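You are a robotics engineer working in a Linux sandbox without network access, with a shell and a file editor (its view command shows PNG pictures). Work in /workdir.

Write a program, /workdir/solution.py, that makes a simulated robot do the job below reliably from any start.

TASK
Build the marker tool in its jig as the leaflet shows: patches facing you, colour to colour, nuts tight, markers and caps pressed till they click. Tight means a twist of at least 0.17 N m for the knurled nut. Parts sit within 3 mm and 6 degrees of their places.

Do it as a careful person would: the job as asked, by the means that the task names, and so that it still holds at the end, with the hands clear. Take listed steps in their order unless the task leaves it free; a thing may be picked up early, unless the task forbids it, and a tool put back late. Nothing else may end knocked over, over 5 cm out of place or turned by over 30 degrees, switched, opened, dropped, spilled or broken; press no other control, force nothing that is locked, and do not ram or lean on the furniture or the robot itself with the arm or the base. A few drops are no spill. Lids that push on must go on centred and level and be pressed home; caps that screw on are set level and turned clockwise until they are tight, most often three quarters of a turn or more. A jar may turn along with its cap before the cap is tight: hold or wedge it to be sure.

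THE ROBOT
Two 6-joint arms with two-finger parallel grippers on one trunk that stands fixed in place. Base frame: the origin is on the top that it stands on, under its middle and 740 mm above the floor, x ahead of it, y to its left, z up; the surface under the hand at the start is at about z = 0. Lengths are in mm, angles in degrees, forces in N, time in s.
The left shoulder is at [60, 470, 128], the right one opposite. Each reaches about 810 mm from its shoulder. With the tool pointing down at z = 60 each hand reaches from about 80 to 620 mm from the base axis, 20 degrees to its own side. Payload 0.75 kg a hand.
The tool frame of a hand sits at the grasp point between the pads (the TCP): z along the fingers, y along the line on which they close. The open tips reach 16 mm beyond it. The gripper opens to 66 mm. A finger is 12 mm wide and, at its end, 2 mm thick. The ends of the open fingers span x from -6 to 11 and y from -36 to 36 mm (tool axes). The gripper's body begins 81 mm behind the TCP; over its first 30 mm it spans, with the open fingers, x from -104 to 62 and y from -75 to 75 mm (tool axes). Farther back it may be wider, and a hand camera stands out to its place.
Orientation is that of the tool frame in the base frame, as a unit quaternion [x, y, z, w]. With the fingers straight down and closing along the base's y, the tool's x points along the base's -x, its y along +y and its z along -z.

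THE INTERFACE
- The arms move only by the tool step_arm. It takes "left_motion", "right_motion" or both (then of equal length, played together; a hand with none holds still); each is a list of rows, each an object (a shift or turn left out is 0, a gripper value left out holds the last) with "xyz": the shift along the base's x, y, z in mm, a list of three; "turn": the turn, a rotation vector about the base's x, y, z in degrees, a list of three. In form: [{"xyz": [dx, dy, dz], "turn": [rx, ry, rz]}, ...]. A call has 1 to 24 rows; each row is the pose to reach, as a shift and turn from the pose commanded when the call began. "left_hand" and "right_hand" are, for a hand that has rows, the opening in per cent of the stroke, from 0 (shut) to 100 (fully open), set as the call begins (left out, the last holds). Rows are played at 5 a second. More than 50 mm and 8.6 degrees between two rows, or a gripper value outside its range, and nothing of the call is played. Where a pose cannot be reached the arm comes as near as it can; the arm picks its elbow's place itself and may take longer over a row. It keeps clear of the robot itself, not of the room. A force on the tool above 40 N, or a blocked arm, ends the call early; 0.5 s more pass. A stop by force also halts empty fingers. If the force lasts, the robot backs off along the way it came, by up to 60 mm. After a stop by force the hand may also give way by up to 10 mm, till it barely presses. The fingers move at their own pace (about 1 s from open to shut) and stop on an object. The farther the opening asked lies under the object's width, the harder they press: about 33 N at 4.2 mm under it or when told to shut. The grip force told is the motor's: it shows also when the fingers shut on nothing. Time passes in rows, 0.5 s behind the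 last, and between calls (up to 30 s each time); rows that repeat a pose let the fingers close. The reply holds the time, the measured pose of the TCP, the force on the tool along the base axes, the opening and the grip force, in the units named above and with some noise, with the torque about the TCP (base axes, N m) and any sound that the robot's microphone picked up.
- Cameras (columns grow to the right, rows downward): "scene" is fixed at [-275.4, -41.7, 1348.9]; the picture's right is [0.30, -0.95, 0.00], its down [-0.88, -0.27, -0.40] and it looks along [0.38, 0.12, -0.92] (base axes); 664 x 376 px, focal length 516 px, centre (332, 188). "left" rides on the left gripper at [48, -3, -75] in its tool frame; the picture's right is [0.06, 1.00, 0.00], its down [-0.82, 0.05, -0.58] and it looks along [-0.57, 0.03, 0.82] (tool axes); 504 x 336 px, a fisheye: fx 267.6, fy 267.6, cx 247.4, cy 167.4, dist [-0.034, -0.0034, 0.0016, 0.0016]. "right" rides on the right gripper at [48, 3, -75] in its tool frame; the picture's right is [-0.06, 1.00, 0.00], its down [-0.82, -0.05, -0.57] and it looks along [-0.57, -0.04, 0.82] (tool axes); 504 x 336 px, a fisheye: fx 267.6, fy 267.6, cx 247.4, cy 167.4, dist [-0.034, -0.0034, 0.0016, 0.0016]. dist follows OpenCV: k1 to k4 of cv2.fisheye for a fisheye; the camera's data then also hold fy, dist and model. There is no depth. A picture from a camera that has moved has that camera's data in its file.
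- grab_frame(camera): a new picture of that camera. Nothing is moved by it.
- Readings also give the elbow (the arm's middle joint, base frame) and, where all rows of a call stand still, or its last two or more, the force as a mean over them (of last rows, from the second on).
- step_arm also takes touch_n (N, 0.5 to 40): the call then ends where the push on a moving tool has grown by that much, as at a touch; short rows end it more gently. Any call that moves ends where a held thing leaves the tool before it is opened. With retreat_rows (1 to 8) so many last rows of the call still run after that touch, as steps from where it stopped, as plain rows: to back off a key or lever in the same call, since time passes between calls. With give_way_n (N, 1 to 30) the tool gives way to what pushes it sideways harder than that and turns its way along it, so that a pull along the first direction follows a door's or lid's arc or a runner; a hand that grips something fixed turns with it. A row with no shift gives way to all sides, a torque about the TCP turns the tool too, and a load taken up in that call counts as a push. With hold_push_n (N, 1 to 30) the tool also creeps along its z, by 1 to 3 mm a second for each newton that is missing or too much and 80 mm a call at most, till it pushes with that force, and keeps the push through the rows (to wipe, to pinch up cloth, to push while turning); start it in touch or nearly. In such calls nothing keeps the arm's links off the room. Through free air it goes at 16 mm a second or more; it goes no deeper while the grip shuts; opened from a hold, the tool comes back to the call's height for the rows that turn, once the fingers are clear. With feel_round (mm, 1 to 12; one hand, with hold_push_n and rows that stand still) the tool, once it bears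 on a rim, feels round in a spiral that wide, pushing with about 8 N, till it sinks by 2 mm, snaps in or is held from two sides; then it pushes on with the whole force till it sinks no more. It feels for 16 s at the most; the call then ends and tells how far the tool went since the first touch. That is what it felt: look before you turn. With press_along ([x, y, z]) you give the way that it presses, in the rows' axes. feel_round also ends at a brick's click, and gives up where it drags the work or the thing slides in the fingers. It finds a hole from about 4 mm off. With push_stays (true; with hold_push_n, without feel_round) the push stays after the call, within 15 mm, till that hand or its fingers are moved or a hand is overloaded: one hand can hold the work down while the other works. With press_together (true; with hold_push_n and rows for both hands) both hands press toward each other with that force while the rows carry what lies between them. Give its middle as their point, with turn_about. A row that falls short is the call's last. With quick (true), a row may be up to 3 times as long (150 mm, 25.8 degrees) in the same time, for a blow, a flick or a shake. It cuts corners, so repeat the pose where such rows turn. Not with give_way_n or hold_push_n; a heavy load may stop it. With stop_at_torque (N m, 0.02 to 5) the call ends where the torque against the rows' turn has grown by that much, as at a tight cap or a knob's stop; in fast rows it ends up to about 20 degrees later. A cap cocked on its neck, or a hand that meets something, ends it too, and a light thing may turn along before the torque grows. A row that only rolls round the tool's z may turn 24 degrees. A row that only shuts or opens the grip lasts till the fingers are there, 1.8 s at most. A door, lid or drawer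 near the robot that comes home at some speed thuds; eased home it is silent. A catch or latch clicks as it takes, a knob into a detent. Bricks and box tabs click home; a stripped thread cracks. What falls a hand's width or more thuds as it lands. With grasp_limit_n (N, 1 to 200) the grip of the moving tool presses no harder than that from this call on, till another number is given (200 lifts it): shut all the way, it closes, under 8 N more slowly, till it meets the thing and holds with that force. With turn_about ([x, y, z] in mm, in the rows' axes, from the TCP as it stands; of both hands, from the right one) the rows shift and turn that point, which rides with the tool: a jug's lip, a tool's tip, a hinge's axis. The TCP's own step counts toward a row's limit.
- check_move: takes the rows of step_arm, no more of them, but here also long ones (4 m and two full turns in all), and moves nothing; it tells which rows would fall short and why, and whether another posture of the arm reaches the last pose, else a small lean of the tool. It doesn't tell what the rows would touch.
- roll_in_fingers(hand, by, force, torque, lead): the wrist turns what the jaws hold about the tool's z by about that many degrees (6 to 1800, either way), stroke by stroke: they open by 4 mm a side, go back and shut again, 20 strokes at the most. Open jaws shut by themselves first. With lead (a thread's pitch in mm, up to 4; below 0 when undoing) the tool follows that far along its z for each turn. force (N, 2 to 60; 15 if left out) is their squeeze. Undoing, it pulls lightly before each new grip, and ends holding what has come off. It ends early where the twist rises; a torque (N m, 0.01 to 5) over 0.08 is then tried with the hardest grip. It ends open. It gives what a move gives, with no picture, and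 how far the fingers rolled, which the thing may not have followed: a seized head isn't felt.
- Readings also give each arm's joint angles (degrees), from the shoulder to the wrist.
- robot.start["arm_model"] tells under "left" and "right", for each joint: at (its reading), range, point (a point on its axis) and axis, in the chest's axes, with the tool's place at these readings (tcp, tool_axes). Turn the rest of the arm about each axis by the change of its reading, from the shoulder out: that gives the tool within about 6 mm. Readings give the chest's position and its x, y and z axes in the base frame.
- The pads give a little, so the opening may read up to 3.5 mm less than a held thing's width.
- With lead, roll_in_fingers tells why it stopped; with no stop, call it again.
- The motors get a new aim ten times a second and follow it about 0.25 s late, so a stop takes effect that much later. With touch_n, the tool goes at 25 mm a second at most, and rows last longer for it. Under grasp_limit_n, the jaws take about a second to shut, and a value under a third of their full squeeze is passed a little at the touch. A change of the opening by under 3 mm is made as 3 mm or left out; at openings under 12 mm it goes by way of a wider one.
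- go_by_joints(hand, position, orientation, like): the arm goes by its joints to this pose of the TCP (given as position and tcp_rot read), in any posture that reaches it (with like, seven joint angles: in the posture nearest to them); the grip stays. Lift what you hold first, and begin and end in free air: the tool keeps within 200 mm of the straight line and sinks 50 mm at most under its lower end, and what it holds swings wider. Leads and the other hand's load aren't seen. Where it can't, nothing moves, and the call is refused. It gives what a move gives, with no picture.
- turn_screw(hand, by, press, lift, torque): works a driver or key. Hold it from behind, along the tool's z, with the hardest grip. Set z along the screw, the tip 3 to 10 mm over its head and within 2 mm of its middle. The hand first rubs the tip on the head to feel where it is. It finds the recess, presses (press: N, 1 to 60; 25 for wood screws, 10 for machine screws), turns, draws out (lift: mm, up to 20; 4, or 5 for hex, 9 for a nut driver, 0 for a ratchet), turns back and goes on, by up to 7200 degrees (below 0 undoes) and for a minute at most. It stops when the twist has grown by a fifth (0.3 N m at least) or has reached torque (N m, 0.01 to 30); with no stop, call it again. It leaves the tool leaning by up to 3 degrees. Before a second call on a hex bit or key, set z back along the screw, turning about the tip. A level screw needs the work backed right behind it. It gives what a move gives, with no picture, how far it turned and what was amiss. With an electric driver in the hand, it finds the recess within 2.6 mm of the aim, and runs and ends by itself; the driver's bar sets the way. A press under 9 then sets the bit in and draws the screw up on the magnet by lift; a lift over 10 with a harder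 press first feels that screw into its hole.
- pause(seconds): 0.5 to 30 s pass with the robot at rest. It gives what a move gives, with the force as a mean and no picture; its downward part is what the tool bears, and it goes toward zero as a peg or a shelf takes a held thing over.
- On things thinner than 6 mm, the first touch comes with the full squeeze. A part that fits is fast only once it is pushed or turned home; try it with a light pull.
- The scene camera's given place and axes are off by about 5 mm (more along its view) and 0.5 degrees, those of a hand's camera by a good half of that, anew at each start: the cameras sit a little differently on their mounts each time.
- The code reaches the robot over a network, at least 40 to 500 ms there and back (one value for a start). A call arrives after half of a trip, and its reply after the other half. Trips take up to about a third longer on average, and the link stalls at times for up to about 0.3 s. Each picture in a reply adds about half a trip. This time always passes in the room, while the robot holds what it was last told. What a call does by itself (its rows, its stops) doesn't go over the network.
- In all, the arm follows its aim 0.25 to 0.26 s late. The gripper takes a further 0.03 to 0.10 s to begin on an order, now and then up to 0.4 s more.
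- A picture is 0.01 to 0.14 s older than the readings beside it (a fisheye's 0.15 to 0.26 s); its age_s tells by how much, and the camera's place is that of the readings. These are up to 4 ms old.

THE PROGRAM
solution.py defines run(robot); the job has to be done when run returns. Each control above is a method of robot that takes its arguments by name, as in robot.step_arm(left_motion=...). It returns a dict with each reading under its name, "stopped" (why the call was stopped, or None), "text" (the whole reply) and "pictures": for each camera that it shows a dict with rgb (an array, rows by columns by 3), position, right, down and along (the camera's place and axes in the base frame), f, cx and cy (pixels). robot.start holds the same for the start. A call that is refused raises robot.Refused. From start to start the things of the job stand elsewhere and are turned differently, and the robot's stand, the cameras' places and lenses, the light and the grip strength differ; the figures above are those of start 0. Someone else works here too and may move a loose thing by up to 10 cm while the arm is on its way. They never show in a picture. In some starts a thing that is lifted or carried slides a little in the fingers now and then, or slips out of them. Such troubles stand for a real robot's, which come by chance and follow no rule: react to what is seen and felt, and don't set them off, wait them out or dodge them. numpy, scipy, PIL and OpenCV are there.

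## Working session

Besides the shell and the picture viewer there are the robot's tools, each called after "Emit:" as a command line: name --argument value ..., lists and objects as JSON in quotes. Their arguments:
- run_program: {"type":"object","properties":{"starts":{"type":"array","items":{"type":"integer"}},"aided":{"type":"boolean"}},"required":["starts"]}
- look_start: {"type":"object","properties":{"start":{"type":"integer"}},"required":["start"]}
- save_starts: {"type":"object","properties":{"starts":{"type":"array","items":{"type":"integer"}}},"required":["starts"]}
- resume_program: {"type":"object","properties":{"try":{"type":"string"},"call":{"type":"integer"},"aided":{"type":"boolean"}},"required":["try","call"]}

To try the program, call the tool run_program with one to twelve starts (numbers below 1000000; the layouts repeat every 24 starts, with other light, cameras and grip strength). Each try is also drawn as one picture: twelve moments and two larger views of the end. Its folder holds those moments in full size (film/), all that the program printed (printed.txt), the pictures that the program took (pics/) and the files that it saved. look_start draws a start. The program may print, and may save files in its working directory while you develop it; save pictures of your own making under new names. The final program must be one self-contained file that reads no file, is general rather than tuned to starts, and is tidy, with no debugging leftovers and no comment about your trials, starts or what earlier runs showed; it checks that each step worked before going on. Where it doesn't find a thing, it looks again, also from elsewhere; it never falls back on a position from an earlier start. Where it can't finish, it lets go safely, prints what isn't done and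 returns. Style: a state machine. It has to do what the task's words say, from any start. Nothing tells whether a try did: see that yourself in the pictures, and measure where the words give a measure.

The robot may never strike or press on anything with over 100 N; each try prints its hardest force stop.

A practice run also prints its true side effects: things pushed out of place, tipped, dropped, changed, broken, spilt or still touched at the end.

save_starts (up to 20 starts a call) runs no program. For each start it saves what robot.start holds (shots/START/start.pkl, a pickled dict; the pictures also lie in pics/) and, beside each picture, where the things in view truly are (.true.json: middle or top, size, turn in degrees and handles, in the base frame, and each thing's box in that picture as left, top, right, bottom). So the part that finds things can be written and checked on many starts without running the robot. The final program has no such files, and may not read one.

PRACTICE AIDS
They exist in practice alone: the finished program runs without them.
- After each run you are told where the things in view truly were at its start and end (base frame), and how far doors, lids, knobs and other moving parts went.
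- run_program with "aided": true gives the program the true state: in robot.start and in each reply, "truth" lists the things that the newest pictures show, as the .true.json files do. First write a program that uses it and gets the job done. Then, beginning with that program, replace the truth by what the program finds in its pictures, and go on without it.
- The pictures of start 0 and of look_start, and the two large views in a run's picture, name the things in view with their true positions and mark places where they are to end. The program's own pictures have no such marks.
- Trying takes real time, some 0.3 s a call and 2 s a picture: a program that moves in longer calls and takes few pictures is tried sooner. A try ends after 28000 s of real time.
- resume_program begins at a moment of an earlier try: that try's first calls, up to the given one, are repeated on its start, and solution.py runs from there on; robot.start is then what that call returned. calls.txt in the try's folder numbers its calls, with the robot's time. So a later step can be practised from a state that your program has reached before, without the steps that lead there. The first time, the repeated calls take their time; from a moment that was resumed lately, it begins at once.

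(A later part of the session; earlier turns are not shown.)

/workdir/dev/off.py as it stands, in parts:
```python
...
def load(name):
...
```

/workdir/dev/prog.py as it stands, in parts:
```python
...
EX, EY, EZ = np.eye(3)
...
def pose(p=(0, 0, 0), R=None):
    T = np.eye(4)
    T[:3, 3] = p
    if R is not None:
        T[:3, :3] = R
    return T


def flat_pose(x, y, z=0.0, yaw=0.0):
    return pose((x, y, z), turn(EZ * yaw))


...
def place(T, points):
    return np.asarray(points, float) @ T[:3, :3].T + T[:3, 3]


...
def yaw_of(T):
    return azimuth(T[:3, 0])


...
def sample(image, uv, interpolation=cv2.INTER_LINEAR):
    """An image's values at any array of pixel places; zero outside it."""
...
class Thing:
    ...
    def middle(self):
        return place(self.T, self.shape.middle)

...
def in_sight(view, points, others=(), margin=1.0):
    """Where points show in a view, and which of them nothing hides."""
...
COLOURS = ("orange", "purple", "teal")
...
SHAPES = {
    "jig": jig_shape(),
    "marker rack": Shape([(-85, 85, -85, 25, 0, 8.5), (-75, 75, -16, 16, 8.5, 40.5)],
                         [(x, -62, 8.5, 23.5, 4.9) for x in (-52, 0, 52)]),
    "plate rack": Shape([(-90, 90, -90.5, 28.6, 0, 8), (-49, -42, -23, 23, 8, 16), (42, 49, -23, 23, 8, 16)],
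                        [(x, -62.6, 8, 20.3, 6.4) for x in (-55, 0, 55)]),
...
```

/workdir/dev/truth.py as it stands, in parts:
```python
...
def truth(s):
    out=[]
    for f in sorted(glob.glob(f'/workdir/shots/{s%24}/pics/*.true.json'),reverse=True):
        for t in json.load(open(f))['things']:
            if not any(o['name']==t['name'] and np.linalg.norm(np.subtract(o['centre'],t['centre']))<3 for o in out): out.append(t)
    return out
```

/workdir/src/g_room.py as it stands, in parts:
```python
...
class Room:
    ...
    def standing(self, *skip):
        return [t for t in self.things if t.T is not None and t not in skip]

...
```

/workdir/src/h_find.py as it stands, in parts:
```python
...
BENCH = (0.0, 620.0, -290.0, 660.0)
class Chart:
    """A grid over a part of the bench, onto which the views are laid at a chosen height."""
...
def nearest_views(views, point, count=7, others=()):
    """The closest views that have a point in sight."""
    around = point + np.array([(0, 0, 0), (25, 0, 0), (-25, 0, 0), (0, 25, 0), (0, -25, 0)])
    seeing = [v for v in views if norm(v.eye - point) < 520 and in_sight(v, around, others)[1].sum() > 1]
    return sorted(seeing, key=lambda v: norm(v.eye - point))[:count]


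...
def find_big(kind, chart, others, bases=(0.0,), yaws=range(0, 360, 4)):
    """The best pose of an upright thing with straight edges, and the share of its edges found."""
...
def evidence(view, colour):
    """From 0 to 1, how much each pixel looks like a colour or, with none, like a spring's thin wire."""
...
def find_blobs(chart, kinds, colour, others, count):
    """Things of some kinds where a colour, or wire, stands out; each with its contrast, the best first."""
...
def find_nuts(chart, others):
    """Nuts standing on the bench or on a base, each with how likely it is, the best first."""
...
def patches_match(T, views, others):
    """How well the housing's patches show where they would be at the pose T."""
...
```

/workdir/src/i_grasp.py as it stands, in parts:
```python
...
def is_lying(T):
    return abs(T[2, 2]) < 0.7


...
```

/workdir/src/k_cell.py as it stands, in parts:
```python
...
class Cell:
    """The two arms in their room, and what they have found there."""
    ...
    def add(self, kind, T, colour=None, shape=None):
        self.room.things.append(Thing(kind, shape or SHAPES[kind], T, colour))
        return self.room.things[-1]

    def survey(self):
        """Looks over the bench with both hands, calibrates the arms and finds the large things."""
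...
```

```bash
cd /workdir; cat src/h_find.py
```

```text
# ------------------------------------------------------------ finding things

BENCH = (0.0, 620.0, -290.0, 660.0)


class Chart:
    """A grid over a part of the bench, onto which the views are laid at a chosen height."""

    def __init__(self, views, bounds=BENCH, step=2.0):
        self.views, self.step = views, step
        self.xy = np.stack(np.meshgrid(np.arange(*bounds[:2], step), np.arange(*bounds[2:], step), indexing="ij"), -1)
        self.fields = {}

    def points(self, z):
        return np.dstack([self.xy, z + np.zeros(self.xy.shape[:2])])

    def laid(self, z, others=()):
        """For each view, its pixel under each cell, and how much it counts there."""
        points = self.points(z)
        for view in self.views:
            weight = np.clip((560 - np.linalg.norm(points - view.eye, axis=-1)) / 260, 0, 1)
            uv = np.zeros(self.xy.shape, np.float32)
            uv[weight > 0], seen = in_sight(view, points[weight > 0], others)
            weight[weight > 0] *= seen
            yield view, uv, weight.astype(np.float32)

    def edges(self, z):
        """The edges at a height, as vectors of twice their direction."""
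        if z not in self.fields:
            total, count = 0.0, 0.7
            for view, uv, weight in self.laid(z):
                image = np.log(cv2.GaussianBlur(sample(view.rgb, uv).astype(np.float32), (0, 0), 0.7) + 12)
                gx, gy = (cv2.Sobel(image, -1, *order) / 8 for order in ((0, 1), (1, 0)))
                field = np.dstack([(gx * gx - gy * gy).sum(2), 2 * (gx * gy).sum(2)])
                weight = cv2.erode(weight, np.ones((5, 5)))
                total += field * (weight / (np.hypot(field[..., 0], field[..., 1]) + 0.004))[..., None]
                count += weight
            self.fields[z] = cv2.GaussianBlur(total / count[..., None], (0, 0), 0.8)
        return self.fields[z]

    def peaks(self, score, count, apart):
        """The cells of the best scores that lie some way apart."""
        score, found = score.copy(), []
        for _ in range(count):
            cell = np.unravel_index(score.argmax(), score.shape)
            found.append(cell)
            score[np.linalg.norm(self.xy - self.xy[cell], axis=-1) < apart] = -np.inf
        return found

    def likely_poses(self, shape, base, levels, yaws, count=3):
        """Upright poses at which a shape's level edges best match those of the chart."""
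        half, scores = int(shape.radius / self.step + norm(shape.middle[:2]) / self.step) + 2, []
        for yaw in yaws:
            score = 0.0
            for level in levels:
                edges = shape.edges[(np.abs(shape.edges[:, 2] - level) < 0.1) & (np.abs(shape.edges[:, 5]) < 0.1)]
                at = np.rint(edges[:, :3] @ about(2, yaw).T / self.step).astype(int) + half
                twice = 2 * (np.arctan2(edges[:, 4], edges[:, 3]) + math.radians(yaw + 90))
                for k, part in enumerate((np.cos(twice), np.sin(twice))):
                    kernel = np.zeros((2 * half + 1,) * 2, np.float32)
                    np.add.at(kernel, (at[:, 0], at[:, 1]), part)
                    score += cv2.filter2D(self.edges(base + level)[..., k], -1, kernel, borderType=cv2.BORDER_CONSTANT)
            scores.append(score)
        best = np.argmax(scores, axis=0)
        return [flat_pose(*self.xy[c], base, yaws[best[c]]) for c in self.peaks(np.max(scores, axis=0), count, 25)]


def nearest_views(views, point, count=7, others=()):
    """The closest views that have a point in sight."""
    around = point + np.array([(0, 0, 0), (25, 0, 0), (-25, 0, 0), (0, 25, 0), (0, -25, 0)])
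    seeing = [v for v in views if norm(v.eye - point) < 520 and in_sight(v, around, others)[1].sum() > 1]
    return sorted(seeing, key=lambda v: norm(v.eye - point))[:count]


LEVELS = {"jig": (10, 84.5), "marker rack": (8.5, 40.5), "plate rack": (8,), "housing": (80,), "plate": (10,)}


def find_big(kind, chart, others, bases=(0.0,), yaws=range(0, 360, 4)):
    """The best pose of an upright thing with straight edges, and the share of its edges found."""
    shape, fits = SHAPES[kind], []
    for base in bases:
        for T in chart.likely_poses(shape, base, LEVELS[kind], yaws):
            views = nearest_views(chart.views, place(T, shape.middle))
            for turned in (T, T @ flat_pose(0, 0, 0, 180)) if kind in ("housing", "plate rack") else (T,):
                turned = shifted(turned, place(T, shape.middle) - place(turned, shape.middle))
                fits.append(fit_edges(shape, turned, views, (4, 4, 4, 1, 1, 3), others))
    return max(fits, key=lambda fit: fit[1])


# Colours are log(R / G), log(B / G), counted from a neutral grey.
HUES = {"orange": (0.64, -0.77), "purple": (0.44, 0.9), "teal": (-1.0, 0.05)}
MAT_COLOUR = np.array([-0.18, 0.15])


def chroma(view):
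    if "chroma" not in view.cache:
        light = np.log(cv2.GaussianBlur(view.rgb.astype(np.float32), (0, 0), 0.8) + 3)
        view.cache["chroma"] = light[..., ::2] - light[..., 1:2]
    return view.cache["chroma"] - view.arm.cast


def balance_colours(arm, views):
    """Takes a camera's colour cast from the mat, which fills most of the bench."""
    points, arm.cast = Chart([], (80, 460, -200, 560), 12).points(0).reshape(-1, 3), np.zeros(2, np.float32)
    seen = [sample(chroma(v), uv[ok]) for v in views if v.arm is arm for uv, ok in [in_sight(v, points)]]
    arm.cast = (np.median(np.vstack(seen), axis=0) - MAT_COLOUR).astype(np.float32)


def evidence(view, colour):
    """From 0 to 1, how much each pixel looks like a colour or, with none, like a spring's thin wire."""
    if ("evidence", colour) not in view.cache:
        if colour:
            a, b = HUES[colour]
            along, off = chroma(view) @ np.float32((a, b)), np.abs(chroma(view) @ np.float32((-b, a)))
            value = (along - 1.1 * np.maximum(off - 0.08, 0) - 0.22) / 0.2
        else:
            smooth = cv2.GaussianBlur(view.rgb, (0, 0), 0.8).astype(np.float32)
            plain = cv2.GaussianBlur(cv2.medianBlur(view.rgb, 9), (0, 0), 0.8).astype(np.float32)
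            fine = cv2.GaussianBlur(np.linalg.norm(smooth - plain, axis=2), (0, 0), 0.8)
            value = np.maximum(fine / np.median(fine[open_mask(view) > 0]) - 1.3, 0) / 4
            value = cv2.morphologyEx(value, cv2.MORPH_CLOSE, cv2.getStructuringElement(cv2.MORPH_ELLIPSE, (5, 5)))
        view.cache["evidence", colour] = np.clip(value, 0, 1 if colour else 9).astype(np.float32)
    return view.cache["evidence", colour]


def own_evidence(view, thing, colour):
    """A mask of the pixels where a known thing itself shows a colour or fine lines."""
    mask = np.zeros(view.rgb.shape[:2], np.uint8)
    if colour is None and thing.kind in LEVELS:
        for u, v in edge_samples(view, thing.shape, thing.T, spacing=2)[1]:
            cv2.circle(mask, (round(u), round(v)), 3, 1, -1)
    elif thing.kind in ROUND and colour in (None, thing.colour) or colour and thing.kind == "housing":
        points = thing.shape.rims if thing.kind in ROUND else patch(BORES[COLOURS.index(colour)])[:, :3]
        hull = cv2.convexHull(view.project(place(thing.T, points)).astype(np.int32))
        cv2.polylines(cv2.fillConvexPoly(mask, hull, 1), [hull], True, 1, 5)
    return mask > 0


def unexplained(view, colour, others):
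    """The pixels where the known things give no evidence of their own."""
    mask = open_mask(view) > 0
    for thing in others:
        if thing.kind in SHAPES and angle_between(thing.middle - view.eye, view.T[:3, 2]) < 85:
            key = "own", thing.kind, thing.T.tobytes(), colour
            if key not in view.cache:
                view.cache[key] = np.nonzero(own_evidence(view, thing, colour))
            mask[view.cache[key]] = False
    return mask.astype(np.float32)


class Blob:
    """The evidence for a small part round one place, against which its outline is tried."""

    def __init__(self, views, colour, others, point, size):
        self.layers = []
        for view in views:
            far = norm(point - view.eye)
            grid = np.stack(np.meshgrid(np.arange(0, 504, 4), np.arange(0, 336, 4)), -1) + 1.5
            off = np.linalg.norm(grid - view.project(point), axis=-1)
            near = off < 1.3 * size * view.f / far + 6
            seen = near.astype(np.float32)
            seen[near] = in_sight(view, view.eye + view.rays(grid[near]) * (far - 16), others)[1]
            seen = (cv2.resize(seen, view.rgb.shape[1::-1]) > 0.7) * unexplained(view, colour, others)
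            value = evidence(view, colour)
            if colour is None:
                core = cv2.resize((off < 11 * view.f / far).astype(np.float32), view.rgb.shape[1::-1]) * seen > 0.5
                value = np.minimum(value / max(np.percentile(value[core], 40), 0.5), 1) if core.any() else value
            both = np.dstack([((2.6 if colour else 2) * value - 1) * seen, seen]) * (far / view.f) ** 2
            self.layers.append((view, np.cumsum(both, axis=1, dtype=np.float32)))

    def score(self, shape, T):
        return self.measure(place(T, shape.rims))[0]

    def measure(self, points):
        """The evidence inside the points' outline, less that against, and the area seen; both in square mm."""
        total = np.zeros(2)
        for view, sums in self.layers:
            hull = cv2.convexHull(view.project(points).astype(np.float32))[:, 0]
            hull = np.vstack([hull, hull[:1]])
            run = np.r_[0, np.cumsum(np.hypot(*np.diff(hull, axis=0).T))]
            at = np.linspace(0, run[-1], 161)
            u, v = np.interp(at, run, hull[:, 0]), np.interp(at, run, hull[:, 1])
            total += (v[2::2] - v[:-2:2]) @ sample(sums, np.c_[np.clip(u[1::2] - 0.5, 0, 503), v[1::2]])
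        return total

    def climb(self, shape, T, moves, scales=(3, 1.5, 0.7)):
        """Moves a pose by the given twists while its score grows."""
        best = self.score(shape, T)
        for scale in scales:
            for _ in range(5):
                before = best
                for move in np.vstack([moves, -moves]):
                    new = twisted(T, scale * move, place(T, shape.middle))
                    score = self.score(shape, new)
                    if score > best:
                        T, best = new, score
                if best == before:
                    break
        return T, best

    def contrast(self, shape, T):
        """How much more evidence there is inside the outline than round it, from 0 to about 1."""
        points = place(T, shape.rims)
        middle = place(T, shape.middle)
        inner, outer = self.measure(points), self.measure(points + 9 * unit(points - middle))
        around = (outer[0] - inner[0] - 50) / (outer[1] - inner[1] + 100)
        return (min(inner[0] / (inner[1] + 100), 1) - around) / 2


def support(things, xy):
    """The height of what a small part would rest on."""
    points = np.concatenate([xy, np.full(np.shape(xy)[:-1] + (1,), 4.0)], -1)
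    height = np.zeros(points.shape[:-1])
    for thing in things:
        if thing.kind in ("jig", "marker rack", "plate rack"):
            height = np.where(thing.distance(points) < 1, thing.shape.boxes[0, 2, 1], height)
    return height


def lying_pose(shape, point, yaw):
    """A round part lying on a point with its z axis along a heading."""
    R = np.c_[-EZ, heading(yaw + 90), heading(yaw)]
    return pose(point + EZ * shape.rounds[:, 4].max() - R @ shape.middle, R)


SLIDES, SPIN = np.eye(6)[:2], np.eye(6)[5:] * 3


def resting_poses(blob, kind, point):
    """The best standing and the best lying pose of a round part on a point, with their scores."""
    shape = SHAPES[kind]
    lying = max((lying_pose(shape, point, yaw) for yaw in range(0, 180, 15)), key=lambda T: blob.score(shape, T))
    return [blob.climb(shape, pose(point), SLIDES, (4, 2, 1)),
            blob.climb(shape, lying, np.vstack([SLIDES, SPIN]), (4, 2, 1))]


def find_blobs(chart, kinds, colour, others, count):
    """Things of some kinds where a colour, or wire, stands out; each with its contrast, the best first."""
    floor = support(others, chart.xy)
    total, weights = 0.0, 0.0
    for view, uv, weight in chart.laid(floor + 10, others):
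        weight = weight * sample(unexplained(view, colour, others), uv, cv2.INTER_NEAREST)
        spread = lambda image: cv2.GaussianBlur(image, (0, 0), (3 if colour else 5) / chart.step)
        total = total + spread(sample(np.minimum(evidence(view, colour), 1), uv) * weight)
        weights = weights + spread(weight)
    score = total / (weights + 0.5) * (np.min([t.distance(chart.points(floor + 10)) for t in others], axis=0) > 4)
    found = []
    for cell in chart.peaks(score, count, 20):
        point = np.r_[chart.xy[cell], floor[cell]]
        if score[cell] > 0.2 and all(thing.distance(point + 10 * EZ) > 6 for thing, _ in found):
            blob = Blob(nearest_views(chart.views, point + 10 * EZ, 6, others), colour, others, point + 12 * EZ, 70)
            tried = [(Thing(kind, SHAPES[kind], T, colour), blob.contrast(SHAPES[kind], T), value)
                     for kind in kinds for T, value in resting_poses(blob, kind, point)]
            thing, contrast, _ = max(tried, key=lambda reading: max(reading[1], 0) ** 2 * reading[2])
            if all(norm(thing.middle - other.middle) > 14 for other, _ in found):
                found.append((thing, contrast))
    return sorted(found, key=lambda reading: -reading[1])


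def nut_likeness(T, views, others):
    """Near 1 where the views show a grey disc with a dark hole in it."""
    disc, values = place(T, ring(16, 7.5)[::4, :3]), []
    for view in views:
        uv, seen = in_sight(view, np.vstack([place(T, (0, 0, 16)), disc]), others)
        if seen.all():
            light, tint = sample(view.rgb, uv).mean(1), np.median(sample(chroma(view), uv[1:]), axis=0)
            values.append(min(3 * (1 - light[0] / np.percentile(light[1:], 20)), 1) * (norm(tint) < 0.15))
    return sum(values) / (len(values) + 0.3)


def find_nuts(chart, others):
    """Nuts standing on the bench or on a base, each with how likely it is, the best first."""
    shape, found = SHAPES["nut"], []
    for base in (0.0, 10.0):
        for T in chart.likely_poses(shape, base, (16,), (0,), 12):
            if abs(support(others, T[:2, 3]) - base) < 3 and min(t.distance(place(T, (0, 0, 12))) for t in others) > 4:
                views = nearest_views(chart.views, T[:3, 3], 6, others)
                T, share = fit_edges(shape, T, views, (3, 3, 1.5, 0.1, 0.1, 0.1), others, (3, 2, 1.5, 1))
                found.append((Thing("nut", shape, T), nut_likeness(T, views, others) * min(share / 0.4, 1)))
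    return sorted(found, key=lambda reading: -reading[1])


def patches_match(T, views, others):
    """How well the housing's patches show where they would be at the pose T."""
    points, total = place(T, [(x, -17.5, 64) for x in BORES]), 0.0
    for view in views:
        uv, seen = in_sight(view, points, [*others, Thing("housing", SHAPES["housing"], T)], -0.3)
        total += seen @ [2 * sample(evidence(view, colour), at[None])[0] - 1 for colour, at in zip(COLOURS, uv)]
    return total


def find_leaflet(bench, points, views, others):
    """The leaflet leans back behind the jig; its print gives most of the scene's points."""
    points = place(inverse(bench), points)
    x, y, z = points[(points[:, 0] > 200) & (points[:, 2] > 5) & (np.abs(points[:, 1]) < 240)].T
    A, usual = np.c_[np.ones(len(x)), y, z], np.array([248, 0, 0.58])
    plane, firm = usual, np.diag([0.01, 400, 25])
    for scale in (20, 10, 5, 3, 2, 2):
        weighted = A.T / (1 + ((x - A @ plane) / scale) ** 2) ** 2
        plane = np.linalg.solve(weighted @ A + firm, weighted @ x + firm @ usual)
    R = about(2, -math.degrees(math.atan(plane[1]))) @ about(1, math.degrees(math.atan(plane[2])))
    sheet, T = Shape([(0, 1, -210, 210, 0, 297)]), bench @ pose((plane[0], 0, 0), R)
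    views = sorted(views, key=lambda view: -len(edge_samples(view, sheet, T)[0]))[:6]
    T, _ = max((fit_edges(sheet, T @ pose((0, side, 0)), views, (1, 8, 4, 0.3, 0.3, 0.3), others, (5, 3, 1.5), T[:3, :3])
                for side in range(-40, 41, 10)), key=lambda fit: fit[1])
    return Thing("leaflet", Shape([(0, 160, -216, 216, 0, 305), (-12, 0, -216, 216, -14, 8)]), T)


def open_end_lead(thing, views, others):
    """Above 0 where the hole of a cap or plunger shows at the end at which its pose has it."""
    top, lead = thing.shape.rounds[:, 3].max(), 0.0
    for z, out, hollow in ((0, -1, thing.kind == "cap"), (top, 1, thing.kind != "cap")):
        for view in views:
            toward = place(inverse(thing.T), view.eye) - (0, 0, z)
            facing, side = out * unit(toward)[2], unit(toward * (1, 1, 0)) * 7
            points = [(0, 0, z)] + [(*side[:2], z - out * back) for back in (4, 8)]
            uv, seen = in_sight(view, place(thing.T, points), others)
            if facing > 0.25 and seen.all():
                light = np.log(sample(view.rgb, uv).max(1) + 3.0)
                dark = np.clip((light[1:].mean() - light[0] - 0.3) / 0.2, -1, 1)
                lead += (dark if hollow else -dark) * facing * (200 / norm(toward)) ** 2
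    return lead


def end_for_end(thing):
    return thing.T @ twisted(pose(), np.r_[0, 0, 0, 180, 0, 0], thing.shape.middle)
```

```bash
cd /workdir; cat src/i_grasp.py src/k_cell.py; cat dev/build.py dev/harness.py dev/off.py dev/t15.py dev/truth.py
```

```text
# ----------------------------------------------------------- planning grasps

PAD_MIDDLE, FINGER_END = 2.7, 15.5
HOVER = 42.0
# For each kind: its width in the fingers, the squeeze, the height of the grasp and that of the
# fingertips when the tool is upright, and how far it is lifted to come free.
GRIPS = {"housing": (34, 200, 68, 59, 30), "plate": (34, 200, 5.5, 1.8, 35), "spring": (20.4, 10, 22, 17.5, 40),
         "plunger": (18, 20, 43, 37, 40), "nut": (23.2, 25, 11, 6, 40), "marker": (11.4, 200, 58, 50, 48),
         "cap": (15.2, 200, 31, 24, 45)}
LEANS = {"housing": (0, 15, -15, 30, -30), "plate": (0, 8, -8), "nut": (0,),
         "marker": (0, 15, 25, 35, 45, 55, 65, 75)}
ANY_LEAN = (0, 15, -15, 30, -30, 45, -45, 55, -55, 65, -65, 78, -78, 90, -90, 105, -105)


def is_lying(T):
    return abs(T[2, 2]) < 0.7


def holds_of(thing, ferry):
    """Poses of a thing in the hand, each with the lean that the tool has when the thing is upright."""
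    _, _, height, tips, _ = GRIPS[thing.kind]
    leans = ANY_LEAN if ferry and thing.kind in ROUND else LEANS.get(thing.kind, ANY_LEAN[:11])
    for lean, look in itertools.product(leans, (0,) if thing.kind in ROUND else (0, 180)):
        R, deep = tool_turn(look, lean), height - tips
        if is_lying(thing.T):
            slant = math.radians(abs(90 - abs(lean)))
            deep = min(deep, (thing.shape.rounds[0, 4] - 1 - 5.5 * math.sin(slant)) / max(math.cos(slant), 0.1))
            if slant > 1:
                continue
        pad = np.array([1.0 if thing.kind == "nut" else PAD_MIDDLE, 0, FINGER_END - deep])
        yield inverse(pose(EZ * height - R @ pad, R)), lean


def spins_of(thing, T):
    """The poses that are as good as T, by the thing's symmetry."""
    if thing.kind not in ROUND:
        return [T @ flat_pose(0, 0, 0, a) for a in ((0, 180) if thing.kind == "plate" else (0,))]
    if is_lying(T):
        level = unit(np.cross(EZ, T[:3, 2]))
        return [pose(T[:3, 3], np.c_[np.cross(y, T[:3, 2]), y, T[:3, 2]]) for y in (level, -level)]
    return [T @ flat_pose(0, 0, 0, a) for a in range(0, 360, 15)]


def reachable(arm, T):
    """The joint readings for a pose in the usual posture, or None."""
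    return next((q for q in arm.solutions(T, 6) if q[4] > 14 and q[2] > 30), None)


def strain(q):
    return (abs(q[5]) / 150) ** 4 + (q[3] / 45) ** 2 + (max(55 - q[2], 0) / 15) ** 2 + (max(40 - q[4], 0) / 20) ** 2


def crowding(room, arm, q, width, thing):
    """A cost for how close the hand comes to other things; infinite where it would touch."""
    balls = body_balls(arm, q, width)
    gaps, fingers = room.gaps(balls, [thing]), balls[:, 3] == 0
    finger_gap = gaps[fingers].min()
    body_gap = min(gaps[~fingers].min(), (balls[~fingers, 2] - balls[~fingers, 3]).min())
    return math.inf if finger_gap < 0.8 or body_gap < 3 else 6 / (finger_gap + 1) + 25 / (body_gap + 2)


def backed(T, distance):
    return T @ pose((0, 0, -distance))


def best_approach(room, arm, thing, poses, hold, rise):
    """Of a thing's equal poses, the one best worked at with a hold: (cost, pose, opening)."""
    best, options = (math.inf, None, None), []
    for T in poses:
        tool = T @ inverse(hold)
        qs = [reachable(arm, at) for at in (tool, backed(tool, HOVER), shifted(tool, rise * EZ))]
        if all(q is not None and np.abs(q - qs[0]).max() < 60 for q in qs):
            options.append((max(strain(q) for q in qs), T, qs))
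    for cost, T, qs in sorted(options, key=lambda option: option[0]):
        for spare in (20, 12, 7):
            width, total = GRIPS[thing.kind][0] + spare, cost + 14 / spare
            for q, share in zip(qs, (1, 0.2, 0.2)):
                if total < best[0]:
                    total += share * crowding(room, arm, q, width, thing)
            if total < best[0]:
                best = total, T, width
    return best


class Plan:
    """How an arm takes a thing (at one of its equal poses) and where it puts it."""

    def __init__(self, cost, arm, hold, source, opening, target, release):
        self.cost, self.arm, self.hold = cost, arm, hold
        self.source, self.opening, self.target, self.release = source, opening, target, release


def plan_move(room, arm, thing, target, rise, ferry=False):
    """The best plan to bring a thing to a target from a height above it, or None."""
    sources = spins_of(thing, thing.T)
    if thing.kind == "spring" and is_lying(thing.T):
        sources += spins_of(thing, end_for_end(thing))
    best = None
    for hold, lean in holds_of(thing, ferry):
        cost = ((abs(lean) - 90 * is_lying(target)) / 22) ** 2 + (lean < -20 and not ferry) * 3
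        if best is None or cost < best.cost:
            take = best_approach(room, arm, thing, sources, hold, GRIPS[thing.kind][4])
            if take[1] is not None:
                put = best_approach(room, arm, thing, spins_of(thing, target), hold, rise)
                cost += take[0] + put[0]
                if cost < (best.cost if best else math.inf):
                    best = Plan(cost, arm, hold, *take[1:], *put[1:])
    return best


def viewpoint(room, arm, point, look, far=150.0, skip=()):
    """Joint readings from which the camera sees a point well, about along a heading; or None."""
    options = []
    for swing, lean, more in itertools.product((0, 25, -25, 55, -55), (5, -12, 22, 40), (0, 45, 100)):
        options.append((abs(swing) / 30 + abs(lean - 5) / 25 + more / 35, look + swing, lean, far + more))
    for _, toward, lean, distance in sorted(options):
        R = tool_turn(toward, lean)
        eye = point - distance * R @ arm.mount[:3, :3] @ unit([0, -0.26, 1])
        q = reachable(arm, pose(eye - R @ arm.true_mount()[:3, 3], R))
        if q is not None and room.clearance(arm, q, 66) > 10:
            if not any(t.hides(eye, point[None], 4)[0] for t in room.standing(*skip)):
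                return q
    return None


# ------------------------------------------------------------------ the cell

PARK = {"left": ((300, 470, 260), 0), "right": ((300, -470, 260), 0)}
# Place of the tool, heading of the camera, lean and its heading.
SURVEY = {
    "left": [((190, 270, 200), -15, -20, -5), ((180, 140, 210), 0, -25, -20), ((190, 260, 210), 25, 20, -155),
             ((350, 110, 180), 70, 25, -110), ((420, 470, 210), 155, -25, 170), ((340, 420, 210), 25, -25, 30),
             ((260, 440, 220), 15, -20, 0), ((410, 460, 190), 25, 30, -145), ((220, 430, 180), -45, 0, 0),
             ((170, 80, 210), 125, 30, -35), ((390, 280, 210), 165, 20, -20), ((410, 490, 250), -170, 30, 20)],
    "right": [((390, -110, 230), -65, 20, 100), ((390, -40, 200), -35, 25, 130), ((160, 30, 200), 5, 20, 160),
              ((170, -110, 220), 95, -20, 90), ((310, -100, 190), 95, -20, 85), ((320, -180, 190), 100, 5, -55),
              ((350, -170, 200), 160, 20, -35), ((410, -100, 230), -180, 30, -25)],
}


class Cell:
    """The two arms in their room, and what they have found there."""

    def __init__(self, robot):
        self.robot, self.room = robot, Room()
        self.left, self.right = self.arms = [Arm(self, side) for side in ("left", "right")]
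        self.views, self.sounds = [], []
        self.jig = self.housing = self.plate = None

    def call(self, name, **arguments):
        reply = getattr(self.robot, name)(**arguments)
        if "left_position" in reply:
            for arm in self.arms:
                arm.take(reply)
                if arm.load is not None:
                    arm.load.T = arm.T @ arm.hold
        return reply

    def picture(self, arm):
        return View(arm, self.call("grab_frame", camera=arm.side)["pictures"][arm.side])

    def travel(self, arm, q, rest=2, width=None):
        """Goes to joint readings through free air, after the other arm has made room."""
        for other in self.arms:
            if other is not arm and norm(other.T[:3, 3] - PARK[other.side][0]) > 40 and q is not None:
                self.go(other, reachable(other, pose(PARK[other.side][0], tool_turn(0))), 0)
        self.go(arm, q, rest, width)

    def go(self, arm, q, rest, width=None):
        way = None if q is None else self.room.way(arm, q, max(arm.width, width or 0))
        if way is None:
            raise Trouble(f"the {arm.side} arm has no free way")
        arm.follow(way, rest=rest, width=width)

    def look_from(self, arm, q):
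        self.travel(arm, q, width=66 if arm.load is None else None)
        return self.picture(arm)

    def look_at(self, point, looks, far=150.0, skip=(), arm=None):
        """Views of a point along about the given headings."""
        arm = arm or (self.left if point[1] > -30 else self.right)
        views = []
        for look in looks:
            q = viewpoint(self.room, arm, point, look, far, skip)
            if q is not None and self.room.way(arm, q, 66) is not None:
                views.append(self.look_from(arm, q))
        return views

    def add(self, kind, T, colour=None, shape=None):
        self.room.things.append(Thing(kind, shape or SHAPES[kind], T, colour))
        return self.room.things[-1]

    def survey(self):
        """Looks over the bench with both hands, calibrates the arms and finds the large things."""
        room = self.room
        unknown = [self.add("bench", pose(), shape=Shape([(30, 600, -700, 600, 0, 135)])),
                   self.add("leaflet", pose((455, 200, 0), about(1, 30)), shape=Shape([(0, 10, -260, 260, 0, 330)]))]
        for arm in self.arms:
            for point, *turns in SURVEY[arm.side]:
                q = reachable(arm, pose(point, tool_turn(*turns)))
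                if room.way(arm, q, 66) is not None:
                    self.views.append(self.look_from(arm, q))
        room.things = room.standing(*unknown)
        points = calibrate(self.arms, self.views)
        for arm in self.arms:
            balance_colours(arm, self.views)
        jig, share = find_big("jig", Chart(self.views, (80, 420, 0, 400)), [], yaws=range(78, 103, 3))
        if share < 0.4:
            raise Trouble("the jig was not found")
        for arm in self.arms:
            arm.fix[14] -= jig[2, 3]
        for view in self.views:
            view.set_pose(shifted(view.T, -jig[2, 3] * EZ))
        self.jig = self.add("jig", flat_pose(*jig[:2, 3], 0, yaw_of(jig) - 180))
        bench = self.jig.T @ flat_pose(0, 0, 0, 90)
        room.wall = place(bench, (0, 436, 0))[1]
        self.add("other kit", bench, shape=Shape([(-60, 215, -900, -405, 0, 100), (250, 420, -900, -535, 0, 260)]))
        room.things.append(find_leaflet(bench, points - jig[2, 3] * EZ, self.views, room.standing()))
        chart = Chart(self.views, step=2.5)
        for kind, yaws in (("marker rack", range(-150, -30, 4)), ("plate rack", range(-150, -30, 4))):
            T, share = find_big(kind, chart, room.standing(), yaws=yaws)
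            if share > 0.35:
                self.add(kind, T)
        return chart
import sys,glob
src=''.join(open(f).read() for f in sorted(glob.glob('/workdir/src/*.py')))
extra=''.join(open('/workdir/dev/'+f).read() for f in sys.argv[1:])
open('/workdir/solution.py','w').write(src+'\n'+extra+open('/workdir/dev/harness.py').read())
compile(open('/workdir/solution.py').read(),'s','exec')


# ---- development harness
import pickle as _pk, time as _tm, threading as _th, os as _os, sys as _sys, faulthandler as _fh, traceback as _tb
class _Rec:
    def __init__(s,robot):
        s._r=robot; s.start=robot.start; s.Refused=robot.Refused; s.log=[]; s.truth=robot.start.get('truth')
    def __getattr__(s,name):
        if name.startswith('_'): raise AttributeError(name)
        def f(**k):
            r=getattr(s._r,name)(**k); s.truth=r.get('truth',s.truth)
            s.log.append((name,k,dict(r))); return r
        return f
    def save(s):
        _pk.dump(dict(start=s.start,log=s.log),open('log.pkl','wb'))
_run0=run
def run(robot):
    R=_Rec(robot); t0=_tm.time()
    def dog():
        _tm.sleep(_LIMIT); print('WATCHDOG'); _sys.stdout.flush(); _fh.dump_traceback(); R.save(); _os._exit(3)
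    _th.Thread(target=dog,daemon=True).start()
    try: _run0(R)
    except Exception: print(_tb.format_exc()[-1500:])
    finally:
        R.save(); print('real %.0f s cpu %.0f s'%(_tm.time()-t0,_tm.process_time()))
import sys,pickle,glob,time,types
import numpy as np
np.set_printoptions(suppress=True,precision=2,linewidth=170)
SRC=''.join(open(f).read() for f in sorted(glob.glob('/workdir/src/*.py')))
open('/workdir/dev/prog.py','w').write(SRC); sys.path.insert(0,'/workdir/dev')
import prog; from prog import *
def load(name):
    D=pickle.load(open(f'/workdir/runs/{name}/log.pkl','rb'))
    cell=types.SimpleNamespace(robot=types.SimpleNamespace(start=D['start']))
    arms=[Arm(cell,h) for h in('left','right')]; views=[]
    for n,(c,k,r) in enumerate(D['log']):
        if 'left_position' in r:
            for a in arms: a.take(r)
        if c=='grab_frame' and k['camera']!='scene':
            v=View(arms[k['camera']=='right'],r['pictures'][k['camera']]); v.call=n+1; v.truth=r.get('truth'); views.append(v)
    return arms,views,D
def sheet(ims,cols,f='/workdir/v/a.png'):
    w=max(i.shape[1] for i in ims);h=max(i.shape[0] for i in ims); M=np.zeros((h*((len(ims)+cols-1)//cols),w*cols,3),np.uint8)
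    for k,i in enumerate(ims): M[(k//cols)*h:(k//cols)*h+i.shape[0],(k%cols)*w:(k%cols)*w+i.shape[1]]=i if i.ndim==3 else i[...,None]
    cv2.imwrite(f,M[...,::-1])
def ortho(views,o,ex,ey,w,h,s=5,mincos=0.5,grid=10,gain=1.6):
    o,ex,ey=map(lambda a:np.array(a,float),(o,ex,ey)); n=np.cross(ex,ey)
    u,v=np.meshgrid((np.arange(int(w*s))+.5)/s-w/2,h/2-(np.arange(int(h*s))+.5)/s); P=o+u[...,None]*ex+v[...,None]*ey
    L=[sample(V.rgb,V.project(P),cv2.INTER_CUBIC) for V in views if unit(V.eye-o)@n>mincos]
    A=(255*np.clip(np.median(L,0)*gain/255,0,1)**0.75).astype(np.uint8)
    for x in np.arange(-(w//2//grid)*grid,w/2,grid):
        for y in np.arange(-(h//2//grid)*grid,h/2,grid): cv2.circle(A,(int((x+w/2)*s),int((h/2-y)*s)),1+int(x==0 and y==0),(255,255,0) if x and y else (255,0,0),-1)
    return A
def load19():
    arms,views,D=load('009_start19'); fixes,Ts=pickle.load(open('/workdir/dev/c19.pkl','rb'))
    for a,f in zip(arms,fixes): a.fix[:]=f
    for v in views: v.locate()
    for v,T in zip(views,Ts): v.set_pose(T)
    return arms,views,D
def crop(v,p,r=45,s=4,gain=1.7):
    u=v.project(p) if len(p)==3 else np.array(p); M=np.array([[-s,0,(r+u[0])*s],[0,-s,(r+u[1])*s]])
    A=cv2.warpAffine(v.rgb,M,(2*r*s,2*r*s),flags=cv2.INTER_CUBIC)
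    return (255*np.clip(A*gain/255,0,1)**0.75).astype(np.uint8),M
import os
def cal(name,n=None):
    arms,views,D=load(name); f=f'/workdir/runs/{name}/cal.pkl'; views=views[:n]
    if not os.path.exists(f):
        use=[a for a in arms if any(v.arm is a for v in views)]
        pts=calibrate(use,views); pickle.dump(([a.fix for a in arms],[v.T for v in views],pts),open(f,'wb'))
    fixes,Ts,pts=pickle.load(open(f,'rb'))
    for a,x in zip(arms,fixes): a.fix[:]=x
    for v,T in zip(views,Ts): v.locate(); v.set_pose(T)
    return arms,views,pts
RUNS=['010_start%d'%s for s in(29,32,41,47,33,36)]
def big(r): return [Thing(k,SHAPES[k],T) for k,T in pickle.load(open(f'/workdir/runs/{r}/big.pkl','rb'))]
def to_mine(r):
    from truth import truth
    TR=truth(int(r.split('start')[1])); B={t.kind:t for t in big(r)}
    a=np.array([[t for t in TR if t['name'].endswith(n)][0]['centre'][:2] for n in('housing','plate','orange marker')]); b=np.array([B[k].T[:2,3] for k in('housing','plate','marker rack')])
    A,Bc=a-a.mean(0),b-b.mean(0); th=np.arctan2((A[:,0]*Bc[:,1]-A[:,1]*Bc[:,0]).sum(),(A*Bc).sum()); R=about(2,np.degrees(th))
    T=pose(np.r_[b.mean(0),0]-R@np.r_[a.mean(0),0],R)
    for t in TR: t['p']=place(T,t['centre'])
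    return TR
from dims import *
def show(R,TR):
    out=''
    for th,sh in R:
        tr=min(TR,key=lambda t:norm(t['p']-th.middle)); d=norm(tr['p']-th.middle)
        ok=d<8 and tr['name'].endswith(th.kind)
        out+=' | %.2f %s '%(sh,th.kind[:3])+('ok %.1f%s'%(d,'' if (tr['tilt']>45)==(th.axis[2]<.7) else ' POSE') if ok else 'XX %d,%d %s'%(*th.middle[:2],tr['name'][-8:] if d<25 else ''))
    return out
for r in RUNS[int(sys.argv[1])::2]:
    arms,views,pts=cal(r); TR=to_mine(r); B=big(r)
    for a in arms: balance_colours(a,views)
    m=[patches_match(B[1].T@flat_pose(0,0,0,a),views,B[:1]) for a in(0,180)]; B[1].T=B[1].T@flat_pose(0,0,0,180*np.argmax(m))
    bench=B[0].T@flat_pose(0,0,0,-90); t=time.time(); LF=find_leaflet(bench,pts,views,B); print(r,np.round(m,1),place(inverse(bench),LF.T[:3,3]),'%.1fs'%(time.time()-t))
    O=B+fixed_things()+[LF,Thing('kit',Shape([(-55,215,-900,-405,0,95)]),bench)]+[Thing('marker',SHAPES['marker'],B[3].T@pose((x,0,8.5)),c) for x,c in((-52,'teal'),(0,'orange'),(52,'purple'))]
    t=time.time(); R=find_nuts(Chart(views),O); print('   nuts',show(R[:4],TR),'%.1fs'%(time.time()-t)); O+=[th for th,s in R[:2]]
    ch=Chart(views,step=3)
    for colour in COLOURS+(None,):
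        t=time.time(); R=find_blobs(ch,('plunger','cap') if colour else ('spring',),colour,O,5 if colour else 10)
        if colour: O+=[th for th,s in R[:2]]
        print('  ',colour,show(R[:6],TR),'%.1fs'%(time.time()-t))
import json,glob,pickle,numpy as np
def truth(s):
    out=[]
    for f in sorted(glob.glob(f'/workdir/shots/{s%24}/pics/*.true.json'),reverse=True):
        for t in json.load(open(f))['things']:
            if not any(o['name']==t['name'] and np.linalg.norm(np.subtract(o['centre'],t['centre']))<3 for o in out): out.append(t)
    return out
```

View /workdir/start0/pics/000_scene.png

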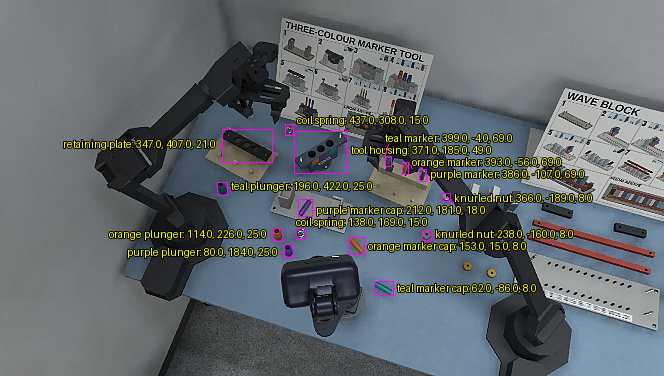

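```bash
cd /workdir; ls runs runs/010_start29 runs/009_start19 | head -60; python3 - <<'E'
import sys; sys.path.insert(0,'dev')
from truth import truth
for t in truth(19): print({k:v for k,v in t.items() if k not in('box',)})
E
```

```text
runs:
002_start1
004_start0
005_start0
006_start19
007_start19
008_start19
008_start21
008_start4
009_start12
009_start19
009_start21
009_start4
009_start9
010_start29
010_start32
010_start33
010_start36
010_start41
010_start47

runs/009_start19:
calls.txt
film
film.png
log.pkl
pics
printed.txt
solution.py

runs/010_start29:
big.pkl
cal.pkl
calls.txt
film
film.png
log.pkl
pics
printed.txt
solution.py
{'name': 'tool housing', 'centre': [368.0, 206.0, 49.0], 'size': [156.0, 60.0, 98.0], 'yaw': -38.0, 'tilt': 0, 'foot_top_z': [0.0, 98.0]}
{'name': 'retaining plate', 'centre': [312.0, 497.0, 21.0], 'size': [156.0, 34.0, 10.0], 'yaw': -88.0, 'tilt': 0, 'foot_top_z': [16.0, 26.0]}
{'name': 'coil spring', 'centre': [193.0, 495.0, 10.0], 'size': [21.0, 20.0, 30.0], 'yaw': 87.0, 'tilt': 90, 'foot_top_z': [-4.0, 24.0]}
{'name': 'orange plunger', 'centre': [157.0, 275.0, 25.0], 'size': [22.0, 22.0, 50.0], 'yaw': 104.0, 'tilt': 0, 'foot_top_z': [0.0, 50.0]}
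{'name': 'coil spring', 'centre': [417.0, 457.0, 15.0], 'size': [21.0, 20.0, 30.0], 'yaw': 174.0, 'tilt': 0, 'foot_top_z': [0.0, 30.0]}
{'name': 'purple plunger', 'centre': [372.0, 315.0, 25.0], 'size': [22.0, 22.0, 50.0], 'yaw': -138.0, 'tilt': 0, 'foot_top_z': [0.0, 50.0]}
{'name': 'coil spring', 'centre': [492.0, 497.0, 15.0], 'size': [21.0, 20.0, 30.0], 'yaw': -133.0, 'tilt': 0, 'foot_top_z': [0.0, 30.0]}
{'name': 'teal plunger', 'centre': [182.0, 417.0, 25.0], 'size': [22.0, 22.0, 50.0], 'yaw': 27.0, 'tilt': 0, 'foot_top_z': [0.0, 50.0]}
{'name': 'orange marker', 'centre': [418.0, -76.0, 69.0], 'size': [14.0, 14.0, 122.0], 'yaw': 74.0, 'tilt': 0, 'foot_top_z': [8.0, 130.0]}
{'name': 'orange marker cap', 'centre': [372.0, 76.0, 8.0], 'size': [16.0, 16.0, 49.0], 'yaw': -20.0, 'tilt': 90, 'foot_top_z': [0.0, 16.0]}
{'name': 'purple marker', 'centre': [404.0, -126.0, 69.0], 'size': [14.0, 14.0, 122.0], 'yaw': 74.0, 'tilt': 0, 'foot_top_z': [8.0, 130.0]}
{'name': 'purple marker cap', 'centre': [107.0, 155.0, 8.0], 'size': [16.0, 16.0, 49.0], 'yaw': -159.0, 'tilt': 90, 'foot_top_z': [0.0, 16.0]}
{'name': 'teal marker', 'centre': [433.0, -26.0, 69.0], 'size': [14.0, 14.0, 122.0], 'yaw': 74.0, 'tilt': 0, 'foot_top_z': [8.0, 130.0]}
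{'name': 'teal marker cap', 'centre': [165.0, 100.0, 8.0], 'size': [16.0, 16.0, 49.0], 'yaw': -32.0, 'tilt': 90, 'foot_top_z': [0.0, 16.0]}
{'name': 'knurled nut', 'centre': [229.0, -99.0, 8.0], 'size': [24.0, 24.0, 16.0], 'yaw': 116.0, 'tilt': 0, 'foot_top_z': [0.0, 16.0]}
{'name': 'knurled nut', 'centre': [247.0, -46.0, 8.0], 'size': [24.0, 24.0, 16.0], 'yaw': -99.0, 'tilt': 0, 'foot_top_z': [0.0, 16.0]}
```

```bash
cd /workdir; cat >> src/k_cell.py <<'E'

    def detect(self, lost, views, bounds=BENCH):
        """Looks for lost parts in the views, the plainest kinds first."""
        room, fine, coarse = self.room, Chart(views, bounds, 2.0), Chart(views, bounds, 3.0)
        of = lambda *kinds: [part for part in lost if part.kind in kinds and part.T is None]
        for part in lost:
            part.T = None
        for part in of("housing"):
            T, share = find_big("housing", fine, room.standing(), yaws=range(0, 180, 4))
            if share > 0.4:
                others = room.standing()
                part.T = max((T, T @ flat_pose(0, 0, 0, 180)), key=lambda T: patches_match(T, views, others))
        for part in of("plate"):
            T, share = find_big("plate", fine, room.standing(), (16.0, 0.0), range(0, 180, 4))
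            part.T = T if share > 0.4 else None
        for part, rack in itertools.product(of("marker"), [t for t in room.things if t.kind == "marker rack"]):
            holes = [rack.T @ pose((x, 0, 8.5)) for x in (-52, 0, 52)]
            shown = [colour_shown(part, T, views, room.standing()) for T in holes]
            part.T = holes[np.argmax(shown)] if max(shown) > 0.5 else None
        if of("nut"):
            for part, (found, likeness) in zip(of("nut"), find_nuts(fine, room.standing())):
                part.T = found.T if likeness > 0.5 else None
        for colour in COLOURS + (None,):
            wanted = [part for part in of("plunger", "cap", "marker", "spring") if part.colour == colour]
            kinds = sorted({part.kind for part in wanted})
            readings = find_blobs(coarse, kinds, colour, room.standing(), 5 if colour else 10) if wanted else []
            for found, contrast in readings:
                part = next((part for part in wanted if part.kind == found.kind and part.T is None), None)
                if part is not None and contrast > 0.4:
                    part.T = found.T
E
cat >> src/h_find.py <<'E'


def colour_shown(thing, T, views, others):
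    """The share of a round part's coloured body that shows its colour, were it at the pose T."""
    z0, z1 = thing.shape.rounds[0, 2:4]
    points, values = place(T, np.linspace(z0 + 4, z1 - 4, 12)[:, None] * EZ), []
    for view in nearest_views(views, points[-1], 6, others):
        uv, seen = in_sight(view, points, others, 3.0)
        values += list(sample(evidence(view, thing.colour), uv[seen]))
    return sum(values) / (len(values) + 1)
E
cat > dev/harness.py <<'E'


# ---- development harness
import pickle as _pk, time as _tm, threading as _th, os as _os, sys as _sys, faulthandler as _fh, traceback as _tb, io as _io
np.set_printoptions(suppress=True,precision=2,linewidth=170)
class _Rec:
    def __init__(s,robot):
        s._r=robot; s.start=robot.start; s.Refused=robot.Refused; s.log=[]; s.truth=robot.start.get('truth'); s.first=0; s.cell=None; s.time=0
    def __getattr__(s,name):
        if name.startswith('_'): raise AttributeError(name)
        def f(**k):
            r=getattr(s._r,name)(**k); s.truth=r.get('truth',s.truth); s.time=r.get('time_s',s.time); d=dict(r)
            if s.cell is not None: d['_arms']=[dict(aim_q=a.aim_q.copy(),fix=a.fix.copy(),hold=a.hold,load=str(a.load)) for a in s.cell.arms]
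            s.log.append((name,k,d)); return r
        return f
    def save(s):
        _pk.dump(dict(start=s.start,log=s.log,first=s.first),open('log.pkl','wb'))
class _P(_pk.Pickler):
    def persistent_id(s,o):
        if isinstance(o,_Rec): return 'robot'
        if isinstance(o,Shape):
            for k,v in SHAPES.items():
                if v is o: return 'shape:'+k
        if isinstance(o,dict) and any(isinstance(k,tuple) or k in('open','chroma') for k in o) and all(isinstance(v,(np.ndarray,tuple)) for v in o.values()): return 'cache'
        if isinstance(o,type) and o.__module__==Thing.__module__: return 'class:'+o.__name__
class _U(_pk.Unpickler):
    def persistent_load(s,k):
        return s.robot if k=='robot' else {} if k=='cache' else SHAPES[k[6:]] if k.startswith('shape:') else globals()[k[6:]]
def _keep(R,obj,note=''):
    n=R.first+len(R.log); _P(open('state%d.pkl'%n,'wb')).dump(obj); print('[%d t=%.0f] %s'%(n,R.time,note))
def _restore(R,run,n):
    u=_U(open('/workdir/runs/%s/state%d.pkl'%(run,n),'rb')); u.robot=R; R.first=n; return u.load()
_run0=run
def run(robot):
    R=_Rec(robot); t0=_tm.time()
    def dog():
        _tm.sleep(_LIMIT); print('WATCHDOG'); _sys.stdout.flush(); _fh.dump_traceback(); R.save(); _os._exit(3)
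    _th.Thread(target=dog,daemon=True).start()
    try: _run0(R)
    except Exception: print(_tb.format_exc()[-1500:])
    finally:
        R.save(); print('real %.0f s cpu %.0f s'%(_tm.time()-t0,_tm.process_time()))
E
cat > dev/x1.py <<'E'
_LIMIT=400
def run(robot):
    c=Cell(robot); robot.cell=c
    c.survey()
    parts=[c.add('housing',None),c.add('plate',None)]+[c.add('nut',None) for _ in range(2)]+[c.add('spring',None) for _ in range(3)]+[c.add(k,None,col) for k in('plunger','marker','cap') for col in COLOURS]
    c.detect(parts,c.views); c.housing,c.plate=parts[:2]; c.parts=parts
    for t in c.room.things: print(t,None if t.T is None else (t.middle.round(0),round(yaw_of(t.T)),is_lying(t.T)))
    _keep(robot,c,'surveyed')
E
python3 dev/build.py x1.py
```

```text
(no output)
```

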